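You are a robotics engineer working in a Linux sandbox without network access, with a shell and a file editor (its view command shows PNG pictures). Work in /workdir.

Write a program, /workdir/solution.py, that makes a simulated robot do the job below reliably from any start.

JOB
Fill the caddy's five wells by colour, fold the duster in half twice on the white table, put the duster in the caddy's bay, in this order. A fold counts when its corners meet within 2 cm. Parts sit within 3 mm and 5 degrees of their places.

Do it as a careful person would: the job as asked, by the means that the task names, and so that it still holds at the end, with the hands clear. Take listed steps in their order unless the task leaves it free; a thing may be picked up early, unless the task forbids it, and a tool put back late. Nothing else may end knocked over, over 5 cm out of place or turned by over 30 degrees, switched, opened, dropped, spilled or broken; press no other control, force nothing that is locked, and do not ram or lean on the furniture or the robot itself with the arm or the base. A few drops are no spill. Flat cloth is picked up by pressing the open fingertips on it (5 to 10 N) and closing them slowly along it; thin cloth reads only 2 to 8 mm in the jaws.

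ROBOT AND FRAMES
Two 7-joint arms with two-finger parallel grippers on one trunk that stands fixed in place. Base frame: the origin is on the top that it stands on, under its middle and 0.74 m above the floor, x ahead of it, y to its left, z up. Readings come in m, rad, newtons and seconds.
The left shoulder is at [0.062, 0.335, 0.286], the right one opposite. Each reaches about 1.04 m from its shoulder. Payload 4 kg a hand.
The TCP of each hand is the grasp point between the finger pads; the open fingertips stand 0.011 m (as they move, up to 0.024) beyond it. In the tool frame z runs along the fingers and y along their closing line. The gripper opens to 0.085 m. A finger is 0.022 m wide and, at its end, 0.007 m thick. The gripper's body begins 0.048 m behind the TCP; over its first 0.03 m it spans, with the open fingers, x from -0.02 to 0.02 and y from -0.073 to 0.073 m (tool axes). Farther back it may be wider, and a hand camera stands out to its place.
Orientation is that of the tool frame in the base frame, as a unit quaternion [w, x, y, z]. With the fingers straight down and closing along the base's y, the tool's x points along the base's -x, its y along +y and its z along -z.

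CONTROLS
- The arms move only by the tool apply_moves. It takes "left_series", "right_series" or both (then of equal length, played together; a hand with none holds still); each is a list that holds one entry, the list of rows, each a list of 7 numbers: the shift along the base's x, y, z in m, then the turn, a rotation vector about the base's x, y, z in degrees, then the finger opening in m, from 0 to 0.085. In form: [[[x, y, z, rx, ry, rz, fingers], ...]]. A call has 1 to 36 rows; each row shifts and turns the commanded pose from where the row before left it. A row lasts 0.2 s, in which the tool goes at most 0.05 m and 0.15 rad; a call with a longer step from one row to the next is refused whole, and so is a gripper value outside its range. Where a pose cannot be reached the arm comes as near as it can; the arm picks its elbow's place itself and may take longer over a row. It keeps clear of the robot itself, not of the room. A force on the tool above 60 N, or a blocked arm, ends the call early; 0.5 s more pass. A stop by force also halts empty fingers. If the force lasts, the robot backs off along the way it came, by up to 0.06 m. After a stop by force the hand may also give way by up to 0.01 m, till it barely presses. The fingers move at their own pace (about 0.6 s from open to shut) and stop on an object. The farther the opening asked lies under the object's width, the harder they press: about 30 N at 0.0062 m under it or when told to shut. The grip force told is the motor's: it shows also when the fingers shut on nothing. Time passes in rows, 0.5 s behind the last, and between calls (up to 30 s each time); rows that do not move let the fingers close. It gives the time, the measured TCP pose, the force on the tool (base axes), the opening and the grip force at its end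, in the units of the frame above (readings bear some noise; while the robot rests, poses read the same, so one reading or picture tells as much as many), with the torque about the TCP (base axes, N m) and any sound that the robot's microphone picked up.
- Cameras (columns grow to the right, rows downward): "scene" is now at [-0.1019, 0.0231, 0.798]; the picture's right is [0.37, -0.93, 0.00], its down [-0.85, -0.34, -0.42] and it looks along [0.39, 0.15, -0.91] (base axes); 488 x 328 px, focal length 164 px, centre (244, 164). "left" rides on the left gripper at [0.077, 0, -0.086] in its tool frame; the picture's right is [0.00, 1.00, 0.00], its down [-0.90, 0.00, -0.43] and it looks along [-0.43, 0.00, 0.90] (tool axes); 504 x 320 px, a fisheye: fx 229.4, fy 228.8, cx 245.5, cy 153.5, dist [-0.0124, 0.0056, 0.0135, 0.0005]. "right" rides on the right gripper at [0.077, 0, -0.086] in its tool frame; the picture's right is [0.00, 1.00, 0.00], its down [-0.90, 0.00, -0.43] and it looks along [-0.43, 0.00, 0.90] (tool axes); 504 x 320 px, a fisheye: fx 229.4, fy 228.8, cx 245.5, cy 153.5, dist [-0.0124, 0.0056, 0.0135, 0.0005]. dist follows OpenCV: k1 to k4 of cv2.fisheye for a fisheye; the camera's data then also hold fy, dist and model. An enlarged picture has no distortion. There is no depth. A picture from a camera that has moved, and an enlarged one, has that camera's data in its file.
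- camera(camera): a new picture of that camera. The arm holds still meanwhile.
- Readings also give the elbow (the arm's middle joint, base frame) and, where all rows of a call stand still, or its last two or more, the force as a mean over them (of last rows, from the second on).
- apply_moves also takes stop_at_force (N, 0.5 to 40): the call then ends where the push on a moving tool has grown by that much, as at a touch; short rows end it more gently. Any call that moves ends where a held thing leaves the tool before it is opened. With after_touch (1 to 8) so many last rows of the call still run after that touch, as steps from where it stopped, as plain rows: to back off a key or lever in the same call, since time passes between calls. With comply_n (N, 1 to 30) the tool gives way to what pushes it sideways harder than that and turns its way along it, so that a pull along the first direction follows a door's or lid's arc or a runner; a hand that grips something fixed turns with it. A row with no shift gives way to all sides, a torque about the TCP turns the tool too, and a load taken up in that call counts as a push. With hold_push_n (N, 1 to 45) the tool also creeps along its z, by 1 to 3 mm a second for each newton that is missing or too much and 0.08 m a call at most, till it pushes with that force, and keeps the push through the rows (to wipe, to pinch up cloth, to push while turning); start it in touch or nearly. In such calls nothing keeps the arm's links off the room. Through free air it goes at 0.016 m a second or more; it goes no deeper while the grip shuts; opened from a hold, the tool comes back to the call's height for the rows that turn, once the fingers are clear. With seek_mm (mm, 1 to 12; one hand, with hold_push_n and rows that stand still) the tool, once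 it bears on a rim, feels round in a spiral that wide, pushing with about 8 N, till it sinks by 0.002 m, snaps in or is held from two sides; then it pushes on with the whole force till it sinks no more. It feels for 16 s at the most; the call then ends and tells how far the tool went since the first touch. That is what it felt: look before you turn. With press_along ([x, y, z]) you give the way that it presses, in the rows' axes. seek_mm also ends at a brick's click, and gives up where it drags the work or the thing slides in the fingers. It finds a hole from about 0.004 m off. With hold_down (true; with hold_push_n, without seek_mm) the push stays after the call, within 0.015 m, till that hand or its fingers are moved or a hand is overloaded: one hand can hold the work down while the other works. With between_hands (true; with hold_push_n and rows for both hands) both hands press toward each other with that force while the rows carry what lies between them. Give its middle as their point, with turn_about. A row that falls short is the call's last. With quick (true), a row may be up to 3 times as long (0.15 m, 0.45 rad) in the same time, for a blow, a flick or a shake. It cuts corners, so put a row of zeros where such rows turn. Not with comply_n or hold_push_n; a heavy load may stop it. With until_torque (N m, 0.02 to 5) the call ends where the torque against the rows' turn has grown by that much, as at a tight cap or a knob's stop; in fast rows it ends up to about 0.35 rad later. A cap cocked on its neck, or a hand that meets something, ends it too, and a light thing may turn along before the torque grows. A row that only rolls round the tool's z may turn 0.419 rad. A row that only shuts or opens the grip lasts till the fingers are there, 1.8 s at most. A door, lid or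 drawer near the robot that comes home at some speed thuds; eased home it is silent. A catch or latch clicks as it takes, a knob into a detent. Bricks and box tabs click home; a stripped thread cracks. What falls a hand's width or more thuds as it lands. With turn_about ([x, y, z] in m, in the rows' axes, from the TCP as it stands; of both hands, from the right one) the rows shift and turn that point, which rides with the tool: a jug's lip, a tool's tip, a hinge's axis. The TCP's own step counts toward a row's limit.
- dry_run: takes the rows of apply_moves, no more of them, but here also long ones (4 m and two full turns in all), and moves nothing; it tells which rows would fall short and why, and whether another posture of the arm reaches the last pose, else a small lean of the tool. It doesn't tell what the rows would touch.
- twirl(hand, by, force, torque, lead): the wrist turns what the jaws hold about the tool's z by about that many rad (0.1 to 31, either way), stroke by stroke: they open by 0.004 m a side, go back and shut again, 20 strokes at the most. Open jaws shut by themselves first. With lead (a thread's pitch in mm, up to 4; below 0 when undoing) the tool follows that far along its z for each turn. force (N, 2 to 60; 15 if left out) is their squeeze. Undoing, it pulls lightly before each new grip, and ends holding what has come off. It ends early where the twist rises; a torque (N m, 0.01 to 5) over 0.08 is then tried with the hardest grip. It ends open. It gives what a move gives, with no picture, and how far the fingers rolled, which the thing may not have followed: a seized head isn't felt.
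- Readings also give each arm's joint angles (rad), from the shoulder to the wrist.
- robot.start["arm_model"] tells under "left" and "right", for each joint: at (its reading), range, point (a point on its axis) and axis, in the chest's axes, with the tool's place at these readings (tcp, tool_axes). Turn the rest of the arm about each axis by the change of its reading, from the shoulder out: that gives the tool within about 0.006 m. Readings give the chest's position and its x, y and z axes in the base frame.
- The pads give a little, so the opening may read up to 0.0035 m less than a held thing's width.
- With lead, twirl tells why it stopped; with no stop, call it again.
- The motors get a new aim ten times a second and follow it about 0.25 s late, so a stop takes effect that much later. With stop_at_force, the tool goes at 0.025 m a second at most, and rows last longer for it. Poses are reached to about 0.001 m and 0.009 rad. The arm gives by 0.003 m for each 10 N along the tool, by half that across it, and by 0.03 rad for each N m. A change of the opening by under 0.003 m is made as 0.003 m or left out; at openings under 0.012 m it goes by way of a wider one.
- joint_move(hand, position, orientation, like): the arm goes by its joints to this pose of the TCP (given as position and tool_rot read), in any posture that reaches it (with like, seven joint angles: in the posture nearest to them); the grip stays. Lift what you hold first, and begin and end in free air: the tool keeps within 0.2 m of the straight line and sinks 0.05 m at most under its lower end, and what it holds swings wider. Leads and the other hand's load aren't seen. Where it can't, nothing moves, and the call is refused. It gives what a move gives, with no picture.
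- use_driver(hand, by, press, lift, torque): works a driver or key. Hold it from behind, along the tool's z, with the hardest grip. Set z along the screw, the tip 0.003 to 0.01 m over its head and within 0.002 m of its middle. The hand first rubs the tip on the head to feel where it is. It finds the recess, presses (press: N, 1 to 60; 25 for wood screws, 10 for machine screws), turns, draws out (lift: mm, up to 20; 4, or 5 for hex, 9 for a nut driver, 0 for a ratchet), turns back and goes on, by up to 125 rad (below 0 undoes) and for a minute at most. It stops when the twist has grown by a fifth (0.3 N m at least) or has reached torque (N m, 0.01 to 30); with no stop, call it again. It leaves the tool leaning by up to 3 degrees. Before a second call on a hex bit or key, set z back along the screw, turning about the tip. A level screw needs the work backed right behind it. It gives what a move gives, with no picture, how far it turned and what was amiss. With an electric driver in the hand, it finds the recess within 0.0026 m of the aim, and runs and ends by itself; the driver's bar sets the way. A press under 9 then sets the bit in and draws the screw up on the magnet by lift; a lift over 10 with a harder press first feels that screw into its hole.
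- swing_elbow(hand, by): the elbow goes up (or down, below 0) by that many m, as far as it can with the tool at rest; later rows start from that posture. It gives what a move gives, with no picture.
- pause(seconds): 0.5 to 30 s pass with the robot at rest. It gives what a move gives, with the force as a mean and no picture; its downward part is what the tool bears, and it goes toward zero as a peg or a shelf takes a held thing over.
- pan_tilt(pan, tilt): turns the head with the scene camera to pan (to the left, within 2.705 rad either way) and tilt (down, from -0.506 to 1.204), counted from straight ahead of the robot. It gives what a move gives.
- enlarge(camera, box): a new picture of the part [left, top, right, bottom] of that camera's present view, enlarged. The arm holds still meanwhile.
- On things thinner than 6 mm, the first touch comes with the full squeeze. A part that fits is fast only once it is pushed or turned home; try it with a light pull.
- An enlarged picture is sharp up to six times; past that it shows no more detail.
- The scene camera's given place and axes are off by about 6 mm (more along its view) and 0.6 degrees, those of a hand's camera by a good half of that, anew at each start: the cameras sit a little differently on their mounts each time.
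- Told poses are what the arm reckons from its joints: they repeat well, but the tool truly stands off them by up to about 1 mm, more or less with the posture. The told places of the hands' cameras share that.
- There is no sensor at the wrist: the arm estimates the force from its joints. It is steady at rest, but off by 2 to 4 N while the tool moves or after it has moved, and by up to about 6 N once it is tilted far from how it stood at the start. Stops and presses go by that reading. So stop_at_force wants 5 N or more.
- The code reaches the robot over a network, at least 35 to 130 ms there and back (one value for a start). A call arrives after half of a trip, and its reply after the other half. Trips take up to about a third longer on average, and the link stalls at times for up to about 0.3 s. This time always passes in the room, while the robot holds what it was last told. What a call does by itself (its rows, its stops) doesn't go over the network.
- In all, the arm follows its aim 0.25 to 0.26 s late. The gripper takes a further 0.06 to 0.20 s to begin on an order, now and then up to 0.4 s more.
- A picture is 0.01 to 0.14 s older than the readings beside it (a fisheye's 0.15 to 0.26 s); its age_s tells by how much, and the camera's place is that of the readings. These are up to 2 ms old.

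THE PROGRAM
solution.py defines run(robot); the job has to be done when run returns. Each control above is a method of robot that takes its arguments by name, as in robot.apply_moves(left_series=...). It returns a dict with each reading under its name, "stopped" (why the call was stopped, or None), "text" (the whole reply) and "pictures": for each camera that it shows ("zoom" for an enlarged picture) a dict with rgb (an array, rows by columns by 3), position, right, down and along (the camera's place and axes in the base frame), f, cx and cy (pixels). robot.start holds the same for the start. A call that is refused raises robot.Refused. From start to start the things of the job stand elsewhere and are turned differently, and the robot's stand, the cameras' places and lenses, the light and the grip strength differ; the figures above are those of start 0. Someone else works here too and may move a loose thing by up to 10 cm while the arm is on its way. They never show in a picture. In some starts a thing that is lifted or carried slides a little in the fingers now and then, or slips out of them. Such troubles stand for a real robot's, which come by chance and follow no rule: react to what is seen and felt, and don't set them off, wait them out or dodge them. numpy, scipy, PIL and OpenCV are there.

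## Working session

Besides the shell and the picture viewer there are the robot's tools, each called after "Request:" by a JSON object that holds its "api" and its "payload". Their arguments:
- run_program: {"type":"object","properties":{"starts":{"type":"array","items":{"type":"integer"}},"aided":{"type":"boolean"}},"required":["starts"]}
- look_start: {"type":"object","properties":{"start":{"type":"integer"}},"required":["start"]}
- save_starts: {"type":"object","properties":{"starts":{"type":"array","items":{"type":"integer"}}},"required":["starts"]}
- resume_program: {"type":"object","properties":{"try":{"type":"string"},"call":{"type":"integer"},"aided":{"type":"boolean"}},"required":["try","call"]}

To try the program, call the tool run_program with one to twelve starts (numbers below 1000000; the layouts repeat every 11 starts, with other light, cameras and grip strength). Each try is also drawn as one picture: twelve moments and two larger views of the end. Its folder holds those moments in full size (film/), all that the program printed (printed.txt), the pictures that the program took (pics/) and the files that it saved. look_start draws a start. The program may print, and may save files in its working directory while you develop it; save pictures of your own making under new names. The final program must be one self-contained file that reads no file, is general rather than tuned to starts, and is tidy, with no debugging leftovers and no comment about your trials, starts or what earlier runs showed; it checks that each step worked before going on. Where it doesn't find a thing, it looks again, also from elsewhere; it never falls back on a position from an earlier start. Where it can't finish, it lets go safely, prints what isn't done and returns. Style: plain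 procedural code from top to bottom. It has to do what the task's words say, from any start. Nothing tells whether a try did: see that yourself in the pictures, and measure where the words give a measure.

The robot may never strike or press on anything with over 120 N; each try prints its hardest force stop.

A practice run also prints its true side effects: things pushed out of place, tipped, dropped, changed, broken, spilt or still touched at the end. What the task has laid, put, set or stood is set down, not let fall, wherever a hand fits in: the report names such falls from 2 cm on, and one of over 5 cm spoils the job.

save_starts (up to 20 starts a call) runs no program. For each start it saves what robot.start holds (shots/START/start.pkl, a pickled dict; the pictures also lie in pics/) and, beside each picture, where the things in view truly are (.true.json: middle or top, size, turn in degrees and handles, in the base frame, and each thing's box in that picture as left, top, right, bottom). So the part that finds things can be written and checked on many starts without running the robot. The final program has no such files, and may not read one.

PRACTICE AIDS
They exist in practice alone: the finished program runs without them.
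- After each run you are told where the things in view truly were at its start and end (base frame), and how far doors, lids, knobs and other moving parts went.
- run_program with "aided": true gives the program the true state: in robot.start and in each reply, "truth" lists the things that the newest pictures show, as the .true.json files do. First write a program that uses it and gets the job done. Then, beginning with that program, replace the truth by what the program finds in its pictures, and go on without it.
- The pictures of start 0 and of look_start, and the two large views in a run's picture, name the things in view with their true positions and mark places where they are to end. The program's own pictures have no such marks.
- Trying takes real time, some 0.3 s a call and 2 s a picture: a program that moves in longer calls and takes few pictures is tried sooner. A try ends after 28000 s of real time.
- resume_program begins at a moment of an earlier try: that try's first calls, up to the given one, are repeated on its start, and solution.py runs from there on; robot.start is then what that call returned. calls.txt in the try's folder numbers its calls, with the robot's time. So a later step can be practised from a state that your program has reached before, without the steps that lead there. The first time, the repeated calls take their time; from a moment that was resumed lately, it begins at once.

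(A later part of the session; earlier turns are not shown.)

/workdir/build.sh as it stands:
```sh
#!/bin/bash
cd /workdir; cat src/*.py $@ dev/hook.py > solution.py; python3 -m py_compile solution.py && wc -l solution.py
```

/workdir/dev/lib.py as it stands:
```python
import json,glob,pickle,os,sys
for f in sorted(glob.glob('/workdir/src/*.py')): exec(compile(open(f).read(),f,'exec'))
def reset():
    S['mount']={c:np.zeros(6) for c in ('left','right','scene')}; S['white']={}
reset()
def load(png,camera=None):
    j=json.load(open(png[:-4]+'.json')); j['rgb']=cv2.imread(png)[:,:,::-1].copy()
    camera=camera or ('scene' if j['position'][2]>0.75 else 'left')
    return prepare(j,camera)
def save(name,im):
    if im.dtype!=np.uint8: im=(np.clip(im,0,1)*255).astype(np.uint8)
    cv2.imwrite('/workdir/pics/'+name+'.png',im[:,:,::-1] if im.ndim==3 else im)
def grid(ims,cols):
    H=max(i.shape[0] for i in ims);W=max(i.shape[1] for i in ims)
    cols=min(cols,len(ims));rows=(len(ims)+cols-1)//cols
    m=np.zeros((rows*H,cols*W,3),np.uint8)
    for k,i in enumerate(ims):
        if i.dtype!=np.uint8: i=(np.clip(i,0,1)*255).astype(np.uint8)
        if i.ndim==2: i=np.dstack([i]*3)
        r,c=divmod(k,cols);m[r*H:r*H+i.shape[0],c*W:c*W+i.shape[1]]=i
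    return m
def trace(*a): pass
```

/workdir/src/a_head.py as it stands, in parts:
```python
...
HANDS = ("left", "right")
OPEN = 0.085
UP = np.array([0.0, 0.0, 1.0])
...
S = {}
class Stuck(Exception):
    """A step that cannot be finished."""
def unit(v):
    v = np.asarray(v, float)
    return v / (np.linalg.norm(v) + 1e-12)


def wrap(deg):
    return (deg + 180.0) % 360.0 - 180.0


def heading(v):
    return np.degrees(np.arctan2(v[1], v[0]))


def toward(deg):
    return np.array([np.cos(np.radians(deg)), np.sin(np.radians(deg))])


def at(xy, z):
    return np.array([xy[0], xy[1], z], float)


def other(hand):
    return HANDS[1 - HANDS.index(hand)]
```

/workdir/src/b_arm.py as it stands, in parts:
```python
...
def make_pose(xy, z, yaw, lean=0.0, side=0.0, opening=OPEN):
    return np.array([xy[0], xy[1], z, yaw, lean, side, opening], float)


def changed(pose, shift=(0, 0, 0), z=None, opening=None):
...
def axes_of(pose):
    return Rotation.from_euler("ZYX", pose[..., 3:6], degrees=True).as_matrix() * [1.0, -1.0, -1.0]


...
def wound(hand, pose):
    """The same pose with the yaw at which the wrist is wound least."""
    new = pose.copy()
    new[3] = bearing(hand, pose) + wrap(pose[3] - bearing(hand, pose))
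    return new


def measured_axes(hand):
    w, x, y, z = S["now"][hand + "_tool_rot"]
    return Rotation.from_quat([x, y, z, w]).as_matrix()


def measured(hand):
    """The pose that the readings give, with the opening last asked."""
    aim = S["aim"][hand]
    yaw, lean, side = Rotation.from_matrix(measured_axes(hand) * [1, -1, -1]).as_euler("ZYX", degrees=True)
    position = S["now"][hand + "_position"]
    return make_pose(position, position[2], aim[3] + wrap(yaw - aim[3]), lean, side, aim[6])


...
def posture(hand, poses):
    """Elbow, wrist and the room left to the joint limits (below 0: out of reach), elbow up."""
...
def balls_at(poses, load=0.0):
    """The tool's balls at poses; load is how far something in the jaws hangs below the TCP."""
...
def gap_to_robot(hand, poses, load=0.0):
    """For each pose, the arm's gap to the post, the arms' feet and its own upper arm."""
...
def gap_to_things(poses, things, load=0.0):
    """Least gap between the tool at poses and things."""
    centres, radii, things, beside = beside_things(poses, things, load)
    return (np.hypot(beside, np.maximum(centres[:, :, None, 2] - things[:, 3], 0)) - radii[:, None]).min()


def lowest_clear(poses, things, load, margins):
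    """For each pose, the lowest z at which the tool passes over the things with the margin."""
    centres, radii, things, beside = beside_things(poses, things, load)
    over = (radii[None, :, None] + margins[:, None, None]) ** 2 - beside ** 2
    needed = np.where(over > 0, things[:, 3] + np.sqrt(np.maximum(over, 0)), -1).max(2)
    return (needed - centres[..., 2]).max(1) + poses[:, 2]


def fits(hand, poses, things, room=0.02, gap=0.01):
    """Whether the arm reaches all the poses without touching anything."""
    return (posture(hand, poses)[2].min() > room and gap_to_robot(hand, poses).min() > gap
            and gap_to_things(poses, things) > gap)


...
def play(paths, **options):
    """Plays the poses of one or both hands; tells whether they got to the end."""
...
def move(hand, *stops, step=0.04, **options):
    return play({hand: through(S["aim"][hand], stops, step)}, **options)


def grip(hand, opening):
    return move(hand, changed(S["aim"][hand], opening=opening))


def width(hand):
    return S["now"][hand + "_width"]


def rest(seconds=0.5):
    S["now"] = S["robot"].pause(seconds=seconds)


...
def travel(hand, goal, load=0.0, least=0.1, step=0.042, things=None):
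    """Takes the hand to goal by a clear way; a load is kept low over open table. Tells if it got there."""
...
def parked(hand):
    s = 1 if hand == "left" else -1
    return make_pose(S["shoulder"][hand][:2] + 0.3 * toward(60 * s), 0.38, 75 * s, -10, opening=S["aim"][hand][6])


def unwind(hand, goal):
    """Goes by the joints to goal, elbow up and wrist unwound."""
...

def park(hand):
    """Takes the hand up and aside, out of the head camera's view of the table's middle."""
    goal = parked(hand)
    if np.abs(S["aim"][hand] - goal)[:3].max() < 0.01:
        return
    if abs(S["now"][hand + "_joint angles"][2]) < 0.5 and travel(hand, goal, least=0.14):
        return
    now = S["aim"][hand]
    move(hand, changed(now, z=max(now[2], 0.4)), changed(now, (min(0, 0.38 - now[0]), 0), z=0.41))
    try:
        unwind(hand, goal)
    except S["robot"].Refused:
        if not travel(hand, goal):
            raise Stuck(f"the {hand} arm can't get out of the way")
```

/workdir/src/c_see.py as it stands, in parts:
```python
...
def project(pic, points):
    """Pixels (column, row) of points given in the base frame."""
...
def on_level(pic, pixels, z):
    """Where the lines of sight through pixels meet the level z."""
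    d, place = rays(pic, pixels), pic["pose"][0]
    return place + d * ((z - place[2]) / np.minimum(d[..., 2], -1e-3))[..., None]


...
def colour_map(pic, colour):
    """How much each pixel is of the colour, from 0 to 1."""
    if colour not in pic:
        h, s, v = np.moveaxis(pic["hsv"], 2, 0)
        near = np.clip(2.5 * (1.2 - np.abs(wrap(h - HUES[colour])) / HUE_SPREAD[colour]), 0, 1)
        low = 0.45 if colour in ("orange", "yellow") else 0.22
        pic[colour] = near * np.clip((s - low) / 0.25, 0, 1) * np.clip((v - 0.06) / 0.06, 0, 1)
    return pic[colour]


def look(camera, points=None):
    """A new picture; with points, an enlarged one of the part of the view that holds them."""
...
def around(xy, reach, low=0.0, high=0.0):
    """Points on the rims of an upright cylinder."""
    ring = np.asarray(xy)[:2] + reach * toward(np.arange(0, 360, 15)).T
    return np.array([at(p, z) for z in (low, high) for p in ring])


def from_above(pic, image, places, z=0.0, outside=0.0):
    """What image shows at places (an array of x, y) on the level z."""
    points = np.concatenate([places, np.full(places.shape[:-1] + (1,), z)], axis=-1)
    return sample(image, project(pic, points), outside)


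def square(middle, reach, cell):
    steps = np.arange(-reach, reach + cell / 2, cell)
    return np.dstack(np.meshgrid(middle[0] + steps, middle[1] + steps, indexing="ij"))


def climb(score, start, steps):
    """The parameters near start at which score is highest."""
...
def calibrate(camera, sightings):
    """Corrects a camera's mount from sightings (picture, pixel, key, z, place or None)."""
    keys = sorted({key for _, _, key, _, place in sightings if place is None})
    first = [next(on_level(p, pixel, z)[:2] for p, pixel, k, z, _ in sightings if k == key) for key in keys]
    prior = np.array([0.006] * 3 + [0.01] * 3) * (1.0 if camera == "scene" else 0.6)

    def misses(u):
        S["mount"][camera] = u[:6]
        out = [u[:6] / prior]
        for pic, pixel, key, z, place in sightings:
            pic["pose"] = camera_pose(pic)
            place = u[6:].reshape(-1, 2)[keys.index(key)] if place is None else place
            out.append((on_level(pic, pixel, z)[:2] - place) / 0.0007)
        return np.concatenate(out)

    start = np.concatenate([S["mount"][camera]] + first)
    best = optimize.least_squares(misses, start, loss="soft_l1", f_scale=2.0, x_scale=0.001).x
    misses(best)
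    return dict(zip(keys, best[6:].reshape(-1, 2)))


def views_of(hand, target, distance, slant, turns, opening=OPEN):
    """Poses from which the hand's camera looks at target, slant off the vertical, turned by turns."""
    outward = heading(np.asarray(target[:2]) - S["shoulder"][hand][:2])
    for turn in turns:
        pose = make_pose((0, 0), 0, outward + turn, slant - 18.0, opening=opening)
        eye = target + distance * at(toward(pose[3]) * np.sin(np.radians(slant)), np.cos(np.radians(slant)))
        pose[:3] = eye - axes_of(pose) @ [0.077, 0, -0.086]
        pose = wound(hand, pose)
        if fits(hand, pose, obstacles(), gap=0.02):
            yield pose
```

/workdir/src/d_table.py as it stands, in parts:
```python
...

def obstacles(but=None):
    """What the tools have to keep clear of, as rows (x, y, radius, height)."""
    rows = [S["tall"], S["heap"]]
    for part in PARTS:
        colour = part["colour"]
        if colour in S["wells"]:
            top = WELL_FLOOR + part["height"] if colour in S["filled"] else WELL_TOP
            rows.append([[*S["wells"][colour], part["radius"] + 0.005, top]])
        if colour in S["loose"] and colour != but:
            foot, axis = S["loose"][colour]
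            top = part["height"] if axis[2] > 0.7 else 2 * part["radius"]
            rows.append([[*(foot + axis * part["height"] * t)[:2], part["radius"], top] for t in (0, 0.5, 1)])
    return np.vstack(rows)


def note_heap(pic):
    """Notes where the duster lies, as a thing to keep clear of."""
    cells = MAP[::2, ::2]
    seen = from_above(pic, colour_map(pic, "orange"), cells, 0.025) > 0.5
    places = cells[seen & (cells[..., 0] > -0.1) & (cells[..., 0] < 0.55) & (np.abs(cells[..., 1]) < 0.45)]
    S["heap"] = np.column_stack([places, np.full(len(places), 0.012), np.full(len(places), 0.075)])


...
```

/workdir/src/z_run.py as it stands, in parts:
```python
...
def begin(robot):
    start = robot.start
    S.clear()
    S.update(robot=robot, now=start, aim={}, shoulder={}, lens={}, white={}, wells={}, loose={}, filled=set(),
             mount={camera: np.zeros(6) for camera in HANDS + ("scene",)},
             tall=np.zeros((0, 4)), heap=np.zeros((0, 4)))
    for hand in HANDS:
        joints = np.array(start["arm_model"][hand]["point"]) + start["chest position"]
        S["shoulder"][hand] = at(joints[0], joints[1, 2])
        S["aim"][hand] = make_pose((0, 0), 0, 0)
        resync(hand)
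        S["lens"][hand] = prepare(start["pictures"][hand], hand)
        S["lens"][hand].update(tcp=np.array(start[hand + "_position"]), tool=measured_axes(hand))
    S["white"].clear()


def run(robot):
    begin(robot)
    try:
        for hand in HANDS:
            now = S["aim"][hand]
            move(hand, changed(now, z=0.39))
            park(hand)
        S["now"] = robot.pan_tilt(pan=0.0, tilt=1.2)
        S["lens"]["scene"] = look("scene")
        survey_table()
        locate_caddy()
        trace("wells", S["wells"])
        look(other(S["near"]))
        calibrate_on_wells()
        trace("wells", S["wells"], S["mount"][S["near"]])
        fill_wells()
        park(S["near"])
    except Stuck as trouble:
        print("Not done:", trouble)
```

View /workdir/pics/m.png

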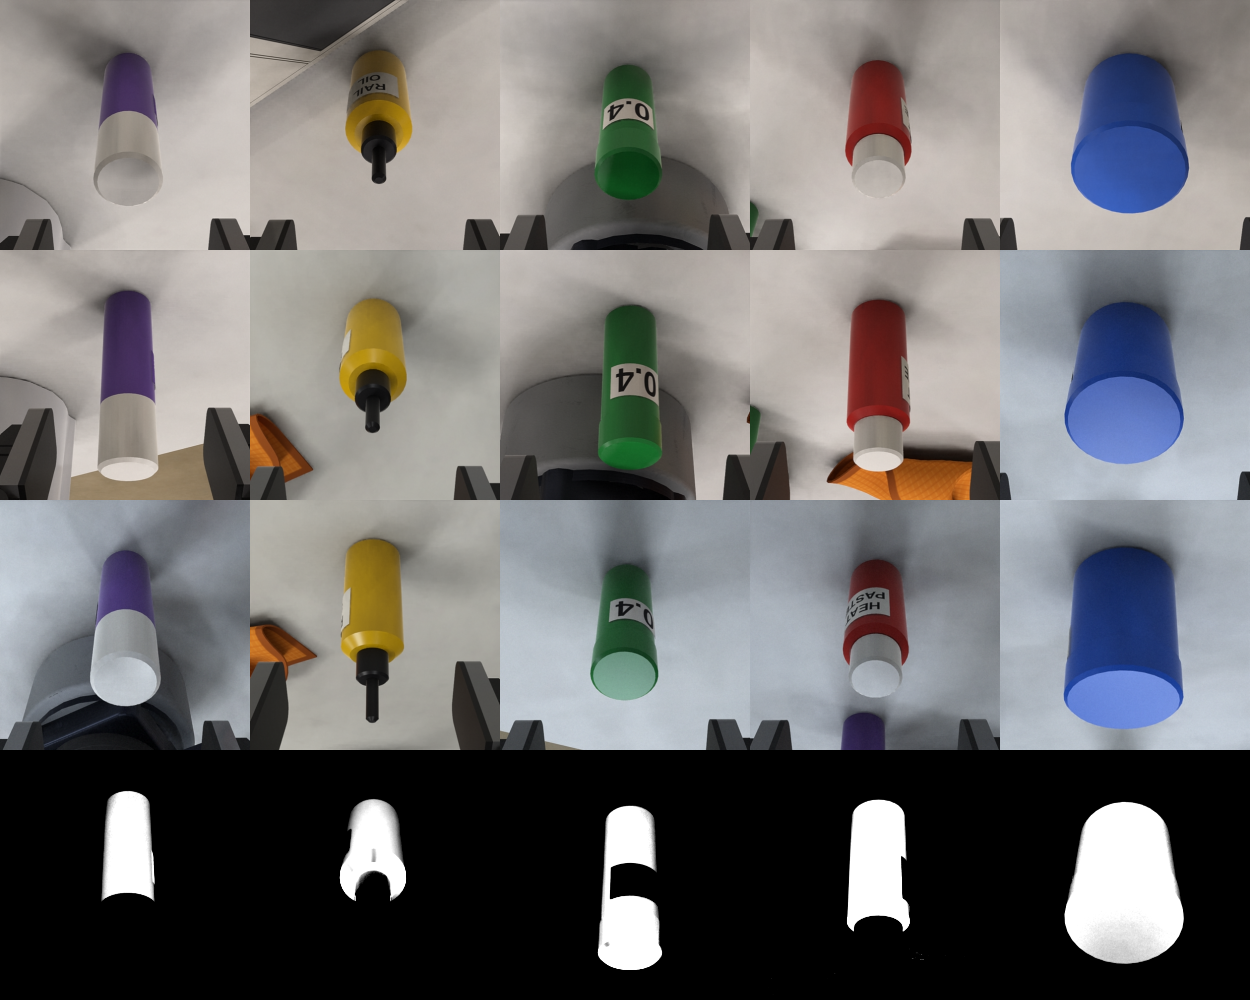

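```bash
cd /workdir && cp src/e_wells.py dev/e_wells_old.txt && cat > src/e_find.py <<'E'
# ---------------------------------------------------------------- finding the parts and their wells

# A part's shape is a stack of sections (top, lower radius, upper radius, paint), in mm. A label
# covers only one side of its section. grip is the height at which the part is taken.
PLAIN, LABEL, PAINTED = 0, 1, 2
PARTS = (
    dict(name="glue stick", colour="purple", radius=0.0125, height=0.092, grip=0.054,
         shape=((22, 12.5, 12.5, PAINTED), (46, 12.5, 12.5, LABEL), (58.5, 12.5, 12.5, PAINTED), (92, 12.5, 12.5, PLAIN))),
    dict(name="oil bottle", colour="yellow", radius=0.014, height=0.088, grip=0.047,
         shape=((16, 14, 14, PAINTED), (40, 14, 14, LABEL), (52, 14, 14, PAINTED), (58, 14, 10, PAINTED),
                (69, 7, 7, PLAIN), (88, 2.7, 2.7, PLAIN))),
    dict(name="nozzle tube", colour="green", radius=0.011, height=0.062, grip=0.049,
         shape=((27, 10.4, 10.4, PAINTED), (44, 10.4, 10.4, LABEL), (47, 10.4, 10.4, PAINTED), (61.5, 11, 11, PAINTED))),
    dict(name="paste bottle", colour="red", radius=0.012, height=0.070, grip=0.047,
         shape=((22, 12, 12, PAINTED), (44, 12, 12, LABEL), (52, 12, 12, PAINTED), (55, 12, 10, PAINTED), (70, 9, 9, PLAIN))),
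    dict(name="grease pot", colour="blue", radius=0.0185, height=0.050, grip=0.046,
         shape=((15, 17.8, 17.8, PAINTED), (31, 17.8, 17.8, LABEL), (49.5, 18.5, 18.5, PAINTED))),
)
WELL_TOP, WELL_FLOOR = 0.022, 0.004
CIRCLE = toward(np.arange(0, 360, 10)).T


def find_well(pic, part, middle, reach):
    """Middle of the rim of the part's well near middle, and how clearly it shows."""
    bright = colour_map(pic, part["colour"]) * pic["hsv"][..., 2]
    bright = bright / (np.percentile(bright[bright > 0.03], 90) if (bright > 0.03).any() else 1.0)
    wall = part["radius"] + 0.003
    rims = [(wall, 1.0), (wall - 0.0032, -0.5), (wall + 0.0032, -0.5)]
    cell = 0.001 if reach < 0.2 else 0.002
    places = square(middle, reach, cell)
    size = int(0.028 / cell)
    distance = np.hypot(*np.mgrid[-size:size + 1, -size:size + 1]) * cell
    rings = [np.exp(-((distance - r) / cell) ** 2) for r, _ in rims]
    kernel = sum(weight * ring / ring.sum() for ring, (_, weight) in zip(rings, rims))
    response = cv2.filter2D(from_above(pic, bright, places, WELL_TOP), -1, kernel)
    start = places.reshape(-1, 2)[np.argmax(response)]
    return climb(lambda xy: sum(w * from_above(pic, bright, xy + r * CIRCLE, WELL_TOP).mean() for r, w in rims),
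                 start, [0.001, 0.001])


def find_row(pic, middle, reach):
    """The five wells, if the picture shows them in a row."""
    found = {part["colour"]: find_well(pic, part, middle, reach) for part in PARTS}
    places = np.array([xy for xy, _ in found.values()])
    spread = np.linalg.svd(places - places.mean(0), compute_uv=False)
    if min(score for _, score in found.values()) > 0.12 and spread[0] < 0.2 and spread[1] < 0.012:
        return {colour: xy for colour, (xy, _) in found.items()}
    return None


def locate_caddy():
    """Finds the wells and picks the arm that works at them."""
    for places in ([None], [(0.15, 0.55), (0.35, 0.55), (0.0, 0.62), (0.25, 0.7)]):
        for place, hand in itertools.product(places, HANDS):
            s = np.array([1, 1 if hand == "left" else -1])
            if place is None or view(hand, at(place * s, 0), 0.48, 5, (0, 40, -40)):
                wells = find_row(look(hand), np.array([0.17, 0.55]) * s, 0.32)
                if wells:
                    S["near"], S["wells"] = hand, wells
                    return
    raise Stuck("the caddy's wells were not found")


def calibrate_on_wells():
    """Looks at the wells from three sides, which gives their places and the hand camera's mount."""
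    hand = S["near"]
    middle = at(np.mean(list(S["wells"].values()), axis=0), WELL_TOP)
    sightings = []
    for distance, slant, turns in ((0.3, 10, (-75, -55, -35)), (0.3, 10, (75, 55, 35)), (0.24, 40, (10, 30, -10))):
        if any(view(hand, middle, distance + farther, slant, turns) for farther in (0.0, 0.08, 0.16)):
            pic = look(hand, [around(xy, 0.035, 0, WELL_TOP) for xy in S["wells"].values()])
            for part in PARTS:
                xy, score = find_well(pic, part, S["wells"][part["colour"]], 0.13)
                if score > 0.25:
                    sightings.append((pic, project(pic, at(xy, WELL_TOP)), part["colour"], WELL_TOP, None))
    S["wells"].update(calibrate(hand, sightings))


def outlines(pic, part, foot, axis):
    """The part's sections as the picture would show them, (outline, paint), the farthest first."""
    across = unit(np.cross(axis, [1, 0, 0] if abs(axis[0]) < 0.8 else [0, 1, 0]))
    rim = CIRCLE @ [across, np.cross(axis, across)]
    shape = np.array(part["shape"], float)
    tops = shape[:, 0] / 1000
    levels = np.column_stack([np.append(0.0005, tops[:-1]), tops])
    points = foot + levels[..., None, None] * axis + shape[:, 1:3, None, None] / 1000 * rim
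    pixels = np.clip(project(pic, points), -2000, 2000).reshape(len(shape), -1, 2).astype(np.float32)
    eye = (pic["pose"][0] - foot) @ axis
    order = np.argsort(-np.abs(np.clip(eye, levels[:, 0], levels[:, 1]) - eye))
    return [(cv2.convexHull(pixels[k])[:, 0], int(shape[k, 3])) for k in order]


def overlap(pic, part, foot, axis):
    """How well the part, at foot and along axis, matches its colour in the picture (0 to 1)."""
    sections = outlines(pic, part, foot, axis)
    pixels = np.vstack([outline for outline, paint in sections if paint != PLAIN])
    margin = 3 + 0.12 * np.ptp(pixels, axis=0).max()
    low = np.clip(pixels.min(0) - margin, 0, None).astype(int)
    high = np.minimum(pixels.max(0) + margin, pic["rgb"].shape[1::-1]).astype(int)
    if (high - low).min() < 3:
        return 0.0
    fine = 6 if (high - low).max() < 50 else 3 if (high - low).max() < 150 else 1
    model = np.zeros((*((high - low)[::-1] * fine), 3), np.uint8)
    for outline, paint in sections:
        corners = np.round(((outline - low + 0.5) * fine - 0.5) * 16).astype(np.int32)
        cv2.fillConvexPoly(model, corners, (255 * (paint == PAINTED), 255 * (paint == LABEL), 0), 8, 4)
    model = cv2.resize(model, tuple(int(n) for n in high - low), interpolation=cv2.INTER_AREA) / np.float32(255)
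    seen = colour_map(pic, part["colour"])[low[1]:high[1], low[0]:high[0]]
    painted, allowed = model[..., 0], model[..., 0] + model[..., 1]
    wrong = np.maximum(painted - seen, 0).sum() + np.maximum(seen - allowed, 0).sum()
    right = np.minimum(painted, seen).sum()
    return right / (right + wrong + 1.0)


def middle_of(part):
    """Height of the middle of the part's coloured body."""
    return max(top for top, _, _, paint in part["shape"] if paint == PAINTED) / 2000


def placed(part, middle, turn=0.0, tilt=0.0):
    """Foot and axis of the part with its body's middle at middle, tilted toward the heading turn."""
    axis = at(toward(turn) * np.sin(np.radians(tilt)), np.cos(np.radians(tilt)))
    return np.asarray(middle) - axis * middle_of(part), axis


def upright(axis):
    return axis[2] > 0.97


def ground(xy):
    """Height of what a part stands on at xy: the table or the floor of the caddy's bay."""
    return WELL_FLOOR if np.linalg.norm(xy[:2] - bay_middle()) < 0.125 else 0.0


def bay_middle():
    """The bay lies beside the row of wells, on its right as seen from the purple one."""
    first, last = S["wells"]["purple"], S["wells"]["blue"]
    along = unit(last - first)
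    return first + 0.088 * along + 0.138 * np.array([along[1], -along[0]])


def find_part(pic, part, middle, reach):
    """The best match of the part, standing or lying, near middle: (score, foot, axis)."""
    colour = part["colour"]
    seen = ndimage.binary_closing(colour_map(pic, colour) > 0.5, iterations=2)
    _, _, stats, centres = cv2.connectedComponentsWithStats(seen.astype(np.uint8))
    best = (0.0, None, None)
    for index in 1 + np.argsort(-stats[1:, cv2.CC_STAT_AREA])[:12]:
        xy = on_level(pic, centres[index], middle_of(part))[:2]
        full = max(cv2.contourArea(outline) for outline, _ in outlines(pic, part, at(xy, 0), UP))
        ruled_out = any(np.linalg.norm(xy - place) < 0.022 for place in [S["wells"][colour]] + S["ruled out"])
        if ruled_out or np.linalg.norm(xy - middle[:2]) > reach or not 0.15 < stats[index, cv2.CC_STAT_AREA] / (full + 1) < 5:
            continue
        level = ground(xy)
        xy, score = climb(lambda u: overlap(pic, part, at(u, level), UP), xy, [0.004, 0.004])
        best = max(best, (score, at(xy, level), UP), key=lambda match: match[0])
        if score < 0.8:
            def lying(u):
                return placed(part, at(u, level + part["radius"]), u[2], 90)
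            turn = max(range(0, 360, 15), key=lambda a: overlap(pic, part, *lying([*xy, a])))
            u, score = climb(lambda u: overlap(pic, part, *lying(u)), [*xy, turn], [0.006, 0.006, 8])
            best = max(best, (score - 0.08, *lying(u)), key=lambda match: match[0])
    return best


def note_parts(pic, middle, reach):
    """Notes the loose parts that the picture shows."""
    for part in PARTS:
        if part["colour"] not in S["filled"]:
            score, foot, axis = find_part(pic, part, middle, reach)
            trace("survey", pic["camera"], part["colour"], score, foot, axis)
            if score > (0.6 if part["colour"] in S["loose"] else 0.42):
                S["loose"][part["colour"]] = foot, axis
                if pic["camera"] == "scene" and upright(axis):
                    S["head saw"][part["colour"]] = pic, project(pic, foot + UP * middle_of(part))


def survey(wanted):
    """Looks where the loose parts and the duster are, from more places until the wanted ones are found."""
    def found():
        return all(part["colour"] in S["loose"] or part["colour"] in S["filled"] for part in wanted)

    middle = np.array([0.22, 0.0])
    for aside in (False, True):
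        if aside:
            park(*HANDS)
        pic = look("scene", [[x, y, 0] for x in (-0.04, 0.52) for y in (-0.36, 0.36)])
        note_heap(pic)
        note_parts(pic, middle, 0.4)
        if found():
            return
    places = [(0.13, 0.0), bay_middle(), (0.3, 0.25), (0.3, -0.25), (0.4, 0.0), (0.0, 0.15), (0.0, -0.15)]
    for hand in (S["near"], other(S["near"])):
        for place in places:
            if view(hand, at(place, 0), 0.33, 25, (0, 40, -40, 80, -80, 120, -120)):
                note_parts(look(hand), np.array(place), 0.3)
                if found():
                    break
        park(hand)
        if found():
            return


def study_fallen(part):
    """Measures from two sides how a part lies that is not upright; tells whether that went well."""
    colour = part["colour"]
    foot, axis = S["loose"][colour]
    middle = foot + axis * middle_of(part)
    hand, pics, sights = S["near"], [], []
    for turns in ((-50, -80, -20, -110), (50, 80, 20, 110), (0, 130, -130)):
        if len(pics) < 2 and any(view(hand, middle, distance, 30, turns) for distance in (0.2, 0.3)):
            score, foot, axis = find_part(look(hand), part, middle, 0.15)
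            if score > 0.25:
                middle = foot + axis * middle_of(part)
                pics.append(look(hand, around(middle, 0.06, 0, 0.06)))
                sights.append((pics[-1]["pose"][0], unit(middle - pics[-1]["pose"][0])))
    if len(pics) < 2:
        return False
    planes = [np.eye(3) - np.outer(way, way) for _, way in sights]
    middle = np.linalg.solve(sum(planes), sum(plane @ eye for plane, (eye, _) in zip(planes, sights)))

    def match(u):
        return np.mean([overlap(pic, part, *placed(part, u[:3], u[3], u[4])) for pic in pics])

    steps = [0.003, 0.003, 0.003, 6, 6]
    u, _ = climb(match, max(([*middle, turn, tilt] for turn in range(0, 360, 20) for tilt in (10, 40, 65, 90)), key=match), steps)
    fits_found = [climb(match, start, steps) for start in (u, [*u[:3], u[3] + 180, 180 - u[4]])]
    u, score = max(fits_found, key=lambda fit: fit[1])
    trace("fallen", colour, fits_found)
    S["loose"][colour] = placed(part, u[:3], u[3], u[4])
    return score > 0.55


E
cat > src/f_wells.py <<'E'
# ---------------------------------------------------------------- filling the wells

# Leans of the tool at which a part can be stood on the table, and those that only let it be moved.
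STANDING_LEANS = (35, 45, 20, 0, -20, -35, -55, -65, -75)
LYING_LEANS = (90, 75, 60, 105, 120, -90, -105, -120)


def over_well(part, lean, z):
    """The pose over the part's well: the jaws close across the row, the wrist is on its empty end."""
    row = S["wells"]["blue"] - S["wells"]["purple"]
    return wound(S["near"], make_pose(S["wells"][part["colour"]], z, heading(row), lean, opening=0.0))


def lean_for(part):
    """The least lean at which the arm gets down to the part's well with room to spare."""
    for lean in (12, 18, 24, 30, 35, 40):
        poses = [over_well(part, lean, z) for z in (part["grip"], 0.12)]
        if posture(S["near"], poses)[2].min() > 0.06:
            return lean
    raise Stuck(f"the {part['colour']} well is out of reach")


def tilt_toward(axis, yaw):
    return np.degrees(np.arctan2(axis[:2] @ toward(yaw), axis[2]))


def grip_pose(hand, part, foot, axis, yaw, lean):
    """The pose that grips the part; on a fallen one, the fingertips stay just off the ground."""
    place = foot + axis * part["grip"]
    if not upright(axis):
        tips = 0.0235 * np.cos(np.radians(lean)) + 0.011 * abs(np.sin(np.radians(lean)))
        place = place - 0.01 * axis + at(toward(yaw) * 0.01 * np.sin(np.radians(lean)), tips + 0.003 - part["radius"])
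    return wound(hand, make_pose(place, place[2], yaw, lean, opening=2 * part["radius"] + 0.024))


def grips(hand, part, foot, axis, leans):
    """Poses that grip the part so that it is upright at one of the tool's leans, the clearest first."""
    outward = heading(foot[:2] - S["shoulder"][hand][:2])
    yaws = outward + np.arange(-150, 151, 15) if upright(axis) else heading(axis) + np.array([0, 180])
    things = obstacles(but=part["colour"], duster=False)
    ways = []
    for yaw, (rank, lean) in itertools.product(yaws, enumerate(leans)):
        lean += tilt_toward(axis, yaw)
        if -58 < lean < 41:
            pose = grip_pose(hand, part, foot, axis, yaw, lean)
            path = np.array([changed(pose, (0, 0, dz)) for dz in (0, 0.04, 0.08, 0.11)])
            if posture(hand, path)[2].min() > 0.03:
                gap = min(gap_to_things(path, things), gap_to_robot(hand, path).min())
                turning = abs(pose[3] - S["aim"][hand][3]) + abs(wrap(yaw - outward)) + 25 * rank
                if gap > 0.002 and gap_to_table(path) > 0.008:
                    ways.append((min(gap, gap_to_things(path, S["heap"]) + 0.01, 0.03) - turning * 2e-5, pose))
    return [pose for _, pose in sorted(ways, key=lambda way: -way[0])]


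def holds(hand, part):
    return -0.005 < width(hand) - 2 * part["radius"] < 0.003


def held_at(hand, pose=None):
    """Foot and axis of the part in the jaws, as the hand stands or would stand at pose."""
    pose = measured(hand) if pose is None else pose
    return pose[:3] + axes_of(pose) @ S["held"][0], axes_of(pose) @ S["held"][1]


def look_closely(hand, part):
    """Measures the part anew from where the hand stands; tells how far it is off, or None if it's gone."""
    colour = part["colour"]
    foot, axis = S["loose"][colour]
    middle = foot + axis * middle_of(part)
    pic = look(hand, around(middle, 0.045 if upright(axis) else 0.06, 0, part["height"]))
    if upright(axis):
        score, foot, axis = find_part(pic, part, foot, 0.05)
    else:
        tilt = np.degrees(np.arccos(axis[2]))
        u, score = climb(lambda u: overlap(pic, part, *placed(part, at(u, middle[2]), u[2], tilt)),
                         [*middle[:2], heading(axis)], [0.003, 0.003, 4])
        foot, axis = placed(part, at(u, middle[2]), u[2], tilt)
    trace("close", colour, score, foot, axis)
    if score > 0.62:
        S["loose"][colour] = foot, axis
        return np.linalg.norm(foot + axis * middle_of(part) - middle)
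    score, foot, axis = find_part(look(hand), part, middle, 0.25)
    trace("wide", colour, score, foot, axis)
    if score > 0.35:
        S["loose"][colour] = foot, axis
    else:
        S["ruled out"].append(middle[:2])
        del S["loose"][colour]
    return None


def take(hand, part, poses):
    """Looks at the part from close by and grips it in one of the poses; tells whether the jaws hold it."""
    colour = part["colour"]
    was_upright = upright(S["loose"][colour][1])
    rise = part["height"] + 0.045 - part["grip"] if was_upright else 0.08
    pose = next((pose for pose in poses[:4] if travel(hand, changed(pose, (0, 0, rise)))), None)
    if pose is None:
        return False
    rest()
    off = look_closely(hand, part)
    if off is None or off > 0.025 or upright(S["loose"][colour][1]) != was_upright:
        return False
    foot, axis = S["loose"][colour]
    yaw = pose[3] if was_upright else pose[3] + wrap(2 * (heading(axis) - pose[3])) / 2
    pose = grip_pose(hand, part, foot, axis, yaw, pose[4])
    above = changed(pose, (0, 0, rise))
    if gap_to_things(np.linspace(above, pose, 5), obstacles(but=colour, duster=False)) < 0:
        return False
    S["aim"][hand] = measured(hand)
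    down = move(hand, above, changed(pose, (0, 0, rise - 0.02))) and move(hand, pose, pose, stop_at_force=12)
    rest()
    if down and was_upright:
        pic = look(hand, around(foot, 0.03, 0, part["height"]))
        xy, score = climb(lambda u: overlap(pic, part, at(u, foot[2]), UP), foot[:2], [0.002, 0.002])
        trace("between", score, xy - foot[:2])
        down = score > 0.5 and np.linalg.norm(xy - foot[:2]) < 0.005
    if down:
        move(hand, changed(pose, opening=2 * part["radius"] + 0.004), changed(pose, opening=0.0))
        rest()
    trace("grip", down, width(hand), measured(hand)[:3] - pose[:3])
    if not (down and holds(hand, part)):
        grip(hand, pose[6])
        move(hand, changed(S["aim"][hand], z=above[2]))
        return False
    axes = measured_axes(hand)
    S["held"] = axes.T @ (foot - S["now"][hand + "_position"]) * [1, 0, 1], unit(axes.T @ axis * [1, 0, 1])
    if was_upright and colour in S["head saw"] and hand == S["near"]:
        S["landmarks"].append((*S["head saw"].pop(colour), colour, foot[2] + middle_of(part), foot[:2]))
        calibrate("scene", S["landmarks"])
    del S["loose"][colour]
    S["ruled out"].clear()
    return True


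def carry(hand, part, goal):
    """Takes the part in the jaws to goal, low and slowly; tells whether it is still there."""
    hang = np.linalg.norm(S["held"][0]) + 0.006
    now = S["aim"][hand]
    move(hand, changed(now, z=max(now[2] + 0.02, hang + 0.025)), step=0.02)
    for _ in range(2):
        if holds(hand, part) and travel(hand, goal, load=hang, least=hang + 0.025, step=0.025):
            break
    rest()
    if not holds(hand, part):
        trace("slipped", part["colour"], measured(hand))
        now = S["aim"][hand]
        move(hand, changed(now, opening=OPEN), changed(now, z=max(now[2], 0.15), opening=OPEN))
        rest(1.5)
        note_parts(look(hand), now[:2], 0.3)
        return False
    if np.abs(S["aim"][hand] - goal)[:3].max() > 0.02:
        raise Stuck(f"there is no clear way for the {part['name']}")
    return True


def release(hand, part):
    grip(hand, 2 * part["radius"] + 0.014)
    move(hand, changed(S["aim"][hand], z=max(S["aim"][hand][2], part["height"] + 0.05)))


def free_spots(near):
    """Places on the open table, the roomiest and nearest first."""
    spots = np.array(list(itertools.product(np.arange(0.16, S["edge"] - 0.1, 0.04), np.arange(-0.24, 0.25, 0.04))))
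    things = obstacles()
    room = (np.linalg.norm(spots[:, None] - things[:, :2], axis=2) - things[:, 2]).min(1)
    cost = np.linalg.norm(spots - near[:2], axis=1) - 5 * np.minimum(room, 0.08)
    return [spots[k] for k in np.argsort(cost) if room[k] > 0.035]


def choose_grip(part, foot, axis):
    """The hand and poses that bring the part furthest: to its well, else upright, else to another place."""
    hands = (S["near"], other(S["near"]))
    options = [("well", hands[0], [lean_for(part)])] if upright(axis) else []
    options += [(aim, hand, leans) for aim, leans in (("stand", STANDING_LEANS), ("lay", LYING_LEANS)) for hand in hands]
    for aim, hand, leans in options:
        poses = grips(hand, part, foot, axis, leans)
        if poses:
            return aim, hand, poses
    return None, None, []


def set_aside(hand, part, stand):
    """Sets the part in the jaws down on the open table, upright or flat, where it is better to take."""
    now = measured(hand)
    tilt = tilt_toward(held_at(hand)[1], now[3])
    lean = now[4] - tilt + (0 if stand else 90 * np.sign(tilt))
    things = obstacles()
    for spot, turn in itertools.product(free_spots(now), sorted(range(-150, 151, 30), key=abs)):
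        pose = wound(hand, make_pose(spot, 0, heading(spot - S["shoulder"][hand][:2]) + turn, lean, opening=0.0))
        foot, axis = held_at(hand, pose)
        pose[:3] += at(spot, 0 if stand else part["radius"]) - foot
        foot, axis = held_at(hand, pose)
        path = np.array([changed(pose, (0, 0, dz), opening=0.06) for dz in (0, 0.05, 0.1)])
        next_leans = [lean_for(part)] if stand else STANDING_LEANS
        if fits(hand, path, things) and gap_to_table(path) > 0.008 and grips(S["near"], part, foot, axis, next_leans):
            break
    else:
        raise Stuck(f"there is no room to set the {part['name']} down")
    if carry(hand, part, changed(pose, z=max(pose[2] + 0.035, 0.09))):
        move(hand, changed(pose, (0, 0, 0.015)), step=0.02)
        move(hand, changed(pose, (0, 0, -0.01)), step=0.003, stop_at_force=6)
        release(hand, part)
        S["loose"][part["colour"]] = foot, axis


def seated(pic, part):
    """Whether the picture shows the part standing on its well's floor."""
    wall = part["radius"] * 1000 + 4.5
    sunk = dict(part, shape=((18, wall, wall, LABEL),) + tuple(row for row in part["shape"] if row[0] > 18))
    well = S["wells"][part["colour"]]
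    down, perched = (overlap(pic, sunk, at(well, z), UP) for z in (WELL_FLOOR, WELL_FLOOR + 0.012))
    trace("seated", down, perched)
    return down > max(perched, 0.55)


def follow_well(part):
    """Measures the part's well from over it and moves the others with it; tells how far it was off."""
    hand, well = S["near"], S["wells"][part["colour"]]
    xy, score = find_well(look(hand, around(well, 0.035, 0, WELL_TOP)), part, well, 0.02)
    trace("well", score, xy, xy - well)
    if score < 0.3:
        xy, score = find_well(look(hand), part, well, 0.15)
        if score < 0.2:
            raise Stuck(f"the {part['colour']} well was lost from sight")
    S["wells"] = {colour: place + xy - well for colour, place in S["wells"].items()}
    return np.linalg.norm(xy - well)


def put_in_well(part):
    """Carries the part in the jaws to its well and sets it in."""
    hand, colour = S["near"], part["colour"]
    lean = measured(hand)[4] - tilt_toward(held_at(hand)[1], measured(hand)[3])
    for _ in range(3):
        if not carry(hand, part, over_well(part, lean, part["grip"] + WELL_TOP + 0.04)):
            return
        if follow_well(part) < 0.012:
            break
    well = S["wells"][colour]
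    S["aim"][hand] = measured(hand)
    above = changed(S["aim"][hand], at(well, WELL_TOP + 0.012) - held_at(hand)[0])
    move(hand, above, above, step=0.02)
    for _ in range(3):
        off = well - held_at(hand)[0][:2]
        trace("above", off)
        if np.linalg.norm(off) < 0.0004:
            break
        move(hand, changed(S["aim"][hand], (*off * 0.8, -0.002)))
    move(hand, changed(S["aim"][hand], (0, 0, -0.04)), step=0.003, stop_at_force=7)
    trace("down", held_at(hand)[0] - at(well, 0), S["now"]["stopped"], S["now"][hand + "_force"])
    for search in ({}, {"seek_mm": 4}):
        if held_at(hand)[0][2] > 0.014 and holds(hand, part):
            play({hand: np.array([S["aim"][hand]] * 3)}, hold_push_n=8, press_along=[0, 0, -1], **search)
            trace("push", search, held_at(hand)[0] - at(well, 0), S["now"]["text"][-200:])
    if held_at(hand)[0][2] > 0.017 and holds(hand, part):
        set_aside(hand, part, True)
        return
    well = held_at(hand)[0][:2]
    release(hand, part)
    rest()
    S["wells"][colour] = well
    if seated(look(hand, around(well, 0.04, 0, part["height"] + 0.02)), part):
        S["filled"].add(colour)
    else:
        S["loose"][colour] = placed(part, at(well, 0.04), 0, 30)


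def fill_wells():
    survey(PARTS)
    for part in PARTS:
        colour = part["colour"]
        for _ in range(10):
            if colour not in S["loose"]:
                survey([part])
            if colour not in S["loose"]:
                S["ruled out"].clear()
                continue
            if not upright(S["loose"][colour][1]) and not study_fallen(part):
                del S["loose"][colour]
                continue
            aim, hand, poses = choose_grip(part, *S["loose"][colour])
            trace("plan", colour, aim, hand)
            if aim is None:
                raise Stuck(f"the {part['name']} can't be gripped where it is")
            park(other(hand))
            if take(hand, part, poses):
                if aim == "well":
                    put_in_well(part)
                else:
                    set_aside(hand, part, aim == "stand")
            if colour in S["filled"]:
                survey([])
                break
        else:
            raise Stuck(f"the {part['name']} did not get into its well")


E
rm src/e_wells.py
python3 - <<'E'
import re
def sub(f,a,b,c=1):
    s=open(f).read(); assert a in s,(f,a); open(f,'w').write(s.replace(a,b,c))
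sub('src/b_arm.py','''def lowest_clear(''','''def gap_to_table(poses):
    """Least height over the table of the gripper's body, its camera and the wrist."""
    centres, radii = balls_at(poses)
    return (centres[:, 6:, 2] - radii[6:]).min()


def lowest_clear(''')
s=open('src/b_arm.py').read()
i=s.index('def park(hand):')
s=s[:i]+'''def park(*hands):
    """Takes the hands up and aside, out of the head camera's view of the table's middle."""
    for hand in hands:
        goal = parked(hand)
        if np.abs(S["aim"][hand] - goal)[:3].max() < 0.01:
            continue
        if abs(S["now"][hand + "_joint angles"][2]) < 0.5 and travel(hand, goal, least=0.14):
            continue
        now = S["aim"][hand]
        move(hand, changed(now, z=max(now[2], 0.4)), changed(now, (min(0, 0.38 - now[0]), 0), z=0.41))
        try:
            unwind(hand, goal)
        except S["robot"].Refused:
            if not travel(hand, goal):
                raise Stuck(f"the {hand} arm can't get out of the way")


'''
open('src/b_arm.py','w').write(s)
s=open('src/c_see.py').read()
i=s.index('def views_of(')
s=s[:i]+'''def view(hand, target, distance, slant, turns):
    """Brings the hand's camera to look at target, slant off the vertical, from the first turn that fits."""
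    outward = heading(np.asarray(target[:2]) - S["shoulder"][hand][:2])
    for turn in turns:
        pose = make_pose((0, 0), 0, outward + turn, slant - 18.0)
        eye = target + distance * at(toward(pose[3]) * np.sin(np.radians(slant)), np.cos(np.radians(slant)))
        pose[:3] = eye - axes_of(pose) @ [0.077, 0, -0.086]
        pose = wound(hand, pose)
        if fits(hand, pose, obstacles(), gap=0.02):
            park(other(hand))
            if travel(hand, pose):
                rest()
                return True
    return False


'''
s=s.replace('''low = 0.45 if colour in ("orange", "yellow") else 0.22
        pic[colour] = near * np.clip((s - low) / 0.25, 0, 1)''','''low = {"orange": 0.42, "yellow": 0.3}.get(colour, 0.17)
        pic[colour] = near * np.clip((s - low) / 0.2, 0, 1)''')
s=s.replace('loss="soft_l1", f_scale=2.0','loss="cauchy" if camera == "scene" else "soft_l1", f_scale=3.0')
open('src/c_see.py','w').write(s)
sub('src/d_table.py','def obstacles(but=None):','def obstacles(but=None, duster=True):')
sub('src/d_table.py','rows = [S["tall"], S["heap"]]','rows = [S["tall"], S["heap"]] if duster else [S["tall"]]')
sub('src/z_run.py','''heap=np.zeros((0, 4)))''','''heap=np.zeros((0, 4)), landmarks=[])
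    S.update({"ruled out": [], "head saw": {}})''')
sub('src/z_run.py','''        look(other(S["near"]))
''','')
E
cat > /tmp/a.py <<'E'
exec(open('/workdir/dev/lib.py').read())
import time
B=pickle.load(open('dev/bottles.pkl','rb'))
S['wells']={p['colour']:np.array([2.,2+k*0.04]) for k,p in enumerate(PARTS)}; S['ruled out']=[]
np.set_printoptions(precision=1,suppress=True)
for part in PARTS:
    for p,f in B[part['name']]:
        p.pop(part['colour'],None)
        t=time.time();sc,foot,axis=find_part(p,part,f,0.05)
        d=unit((f-p['pose'][0])[:2]); e=(foot-f)[:2]*1000
        print(part['name'],round(sc,2),np.array([e@d,d[0]*e[1]-d[1]*e[0]]),axis,round(time.time()-t,2))
E
python3 /tmp/a.py
```

```text
glue stick 0.83 [1.8 0.3] [0. 0. 1.] 0.03
glue stick 0.87 [5.2 0.1] [0. 0. 1.] 0.02
glue stick 0.85 [ 2.1 -0.1] [0. 0. 1.] 0.02
glue stick 0.86 [3.4 0.3] [0. 0. 1.] 0.02
glue stick 0.88 [0.1 0.1] [0. 0. 1.] 0.02
glue stick 0.89 [2.9 0.1] [0. 0. 1.] 0.02
oil bottle 0.8 [3.5 0.7] [0. 0. 1.] 0.02
oil bottle 0.9 [-1.1  0.4] [0. 0. 1.] 0.02
oil bottle 0.92 [-1.4  0.6] [0. 0. 1.] 0.02
nozzle tube 0.93 [0.3 0.2] [0. 0. 1.] 0.02
nozzle tube 0.96 [0.3 0.3] [0. 0. 1.] 0.03
nozzle tube 0.65 [ 0.2 -0.3] [0. 0. 1.] 0.05
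nozzle tube 0.95 [ 0.1 -0.3] [0. 0. 1.] 0.02
nozzle tube 0.93 [-0.7  2. ] [0. 0. 1.] 0.02
nozzle tube 0.94 [-1.2  1.5] [0. 0. 1.] 0.03
paste bottle 0.95 [1.1 0.4] [0. 0. 1.] 0.02
paste bottle 0.94 [2.1 0.3] [0. 0. 1.] 0.02
paste bottle 0.9 [1.7 0.6] [0. 0. 1.] 0.02
paste bottle 0.89 [2.8 0.2] [0. 0. 1.] 0.02
paste bottle 0.97 [-1.   0.3] [0. 0. 1.] 0.02
paste bottle 0.96 [-0.6  0.1] [0. 0. 1.] 0.02
grease pot 0.97 [-0.5  0.8] [0. 0. 1.] 0.05
grease pot 0.98 [0.5 0. ] [0. 0. 1.] 0.04
grease pot 0.98 [ 0.3 -0.1] [0. 0. 1.] 0.04
grease pot 0.94 [-2.1 -0.3] [0. 0. 1.] 0.03
grease pot 0.94 [-1.9  0.1] [0. 0. 1.] 0.05
```

```bash
cd /workdir && cat > /tmp/a.py <<'E'
exec(open('/workdir/dev/lib.py').read())
B=pickle.load(open('dev/bottles.pkl','rb'))
S['wells']={p['colour']:np.array([2.,2+k*0.04]) for k,p in enumerate(PARTS)}; S['ruled out']=[]
ims=[]
for pi,k in ((0,0),(0,1),(1,0),(2,2)):
    part=PARTS[pi];p,f=B[part['name']][k];p.pop(part['colour'],None)
    im=p['rgb'].copy(); m=np.dstack([(colour_map(p,part['colour'])*255).astype(np.uint8)]*3)
    for o,paint in outlines(p,part,f,UP):
        for i in (im,m): cv2.polylines(i,[np.round(o).astype(np.int32)],True,(255,0,0),1)
    ims.append(np.vstack([im[50:450,110:400],m[50:450,110:400]]))
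save('m',grid(ims,4))
E
python3 /tmp/a.py
```

```text
(no output)
```

View /workdir/pics/m.png

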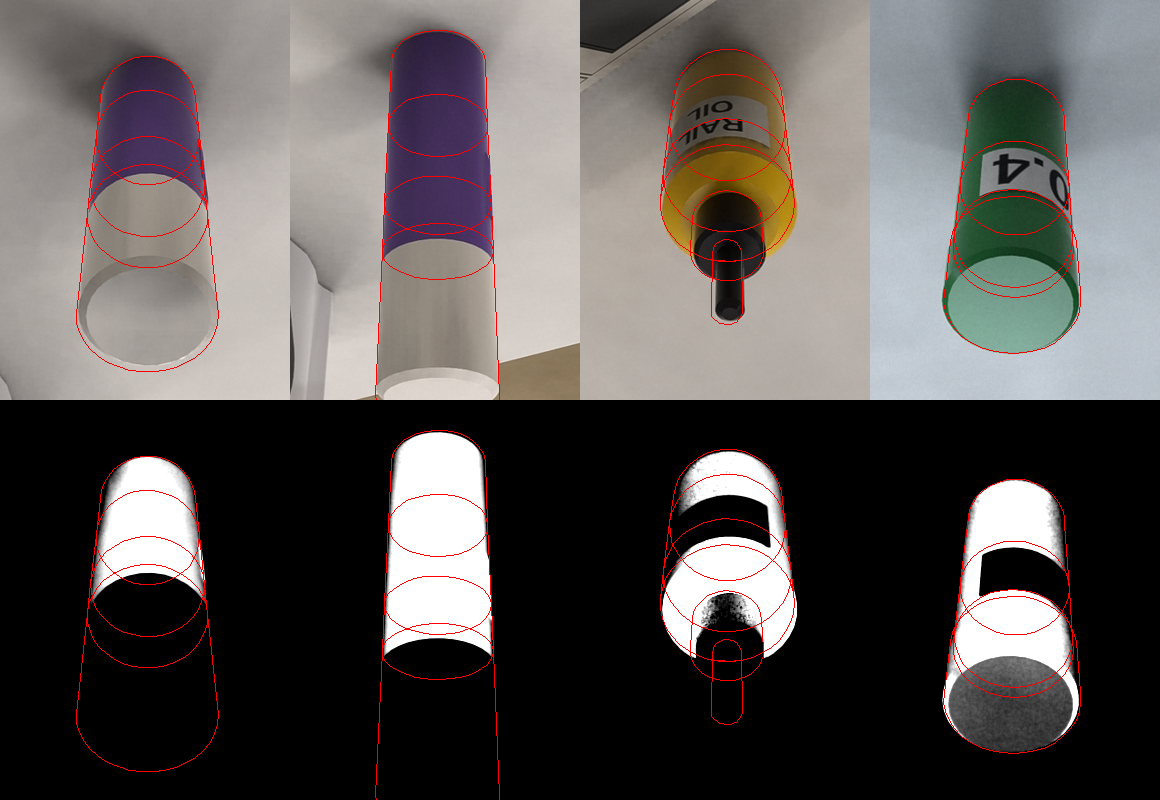

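```bash
cd /workdir && python3 - <<'E'
def sub(f,a,b,c=1):
    s=open(f).read(); assert a in s,(f,a); open(f,'w').write(s.replace(a,b,c))
f='src/e_find.py'
sub(f,'((22, 12.5, 12.5, PAINTED), (46, 12.5, 12.5, LABEL), (58.5, 12.5, 12.5, PAINTED), (92, 12.5, 12.5, PLAIN))','((33, 12.2, 12.2, PAINTED), (54, 12.2, 12.2, LABEL), (62, 12.2, 12.2, PAINTED), (92, 12.5, 12.5, PLAIN))')
sub(f,'((16, 14, 14, PAINTED), (40, 14, 14, LABEL), (52, 14, 14, PAINTED), (58, 14, 10, PAINTED),','((25, 13.8, 13.8, PAINTED), (47, 13.8, 13.8, LABEL), (54, 14, 14, PAINTED), (59, 14, 10, PAINTED),')
sub(f,'((22, 12, 12, PAINTED), (44, 12, 12, LABEL), (52, 12, 12, PAINTED), (55, 12, 10, PAINTED), (70, 9, 9, PLAIN))','((25, 12, 12, PAINTED), (47, 12, 12, LABEL), (53, 12, 12, PAINTED), (56, 12, 10, PAINTED), (70, 9, 9, PLAIN))')
sub('src/c_see.py','''low = {"orange": 0.42, "yellow": 0.3}.get(colour, 0.17)
        pic[colour] = near * np.clip((s - low) / 0.2, 0, 1) * np.clip((v - 0.06) / 0.06, 0, 1)''','''pale = {"orange": 0.42, "yellow": 0.3, "green": 0.1}.get(colour, 0.17)
        dark = 0.14 if colour == "yellow" else 0.06
        pic[colour] = near * np.clip((s - pale) / 0.17, 0, 1) * np.clip((v - dark) / 0.06, 0, 1)''')
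E
cat > /tmp/a.py <<'E'
exec(open('/workdir/dev/lib.py').read())
B=pickle.load(open('dev/bottles.pkl','rb'))
S['wells']={p['colour']:np.array([2.,2+k*0.04]) for k,p in enumerate(PARTS)}; S['ruled out']=[]
np.set_printoptions(precision=1,suppress=True)
for part in PARTS:
    out=[]
    for p,f in B[part['name']]:
        p.pop(part['colour'],None)
        sc,foot,axis=find_part(p,part,f,0.05)
        d=unit((f-p['pose'][0])[:2]); e=(foot-f)[:2]*1000
        out.append('%.2f %s'%(sc,np.array([e@d,d[0]*e[1]-d[1]*e[0]])))
    print(part['name'],out)
E
python3 /tmp/a.py; ./build.sh
```

```text
glue stick ['0.88 [0.1 0.3]', '0.96 [ 0.5 -0. ]', '0.92 [ 0.5 -0.1]', '0.97 [0.6 0.3]', '0.93 [-1.6  0.1]', '0.96 [-2.   0.1]']
oil bottle ['0.88 [0.7 0.5]', '0.92 [-2.   0.4]', '0.93 [-1.9  0.7]']
nozzle tube ['0.97 [0.2 0.2]', '0.97 [0.1 0.2]', '0.87 [ 0.  -0.3]', '0.97 [ 0.  -0.3]', '0.95 [-1.   1.9]', '0.96 [-1.5  1.5]']
paste bottle ['0.97 [0.5 0.4]', '0.97 [0.9 0.4]', '0.96 [1.1 0.5]', '0.96 [1.3 0.2]', '0.97 [-1.4  0.4]', '0.98 [-1.5  0.1]']
grease pot ['0.97 [-0.5  0.8]', '0.99 [ 0.5 -0.1]', '0.98 [ 0.3 -0. ]', '0.95 [-2.2 -0.2]', '0.94 [-1.9  0.1]']
1220 solution.py
```

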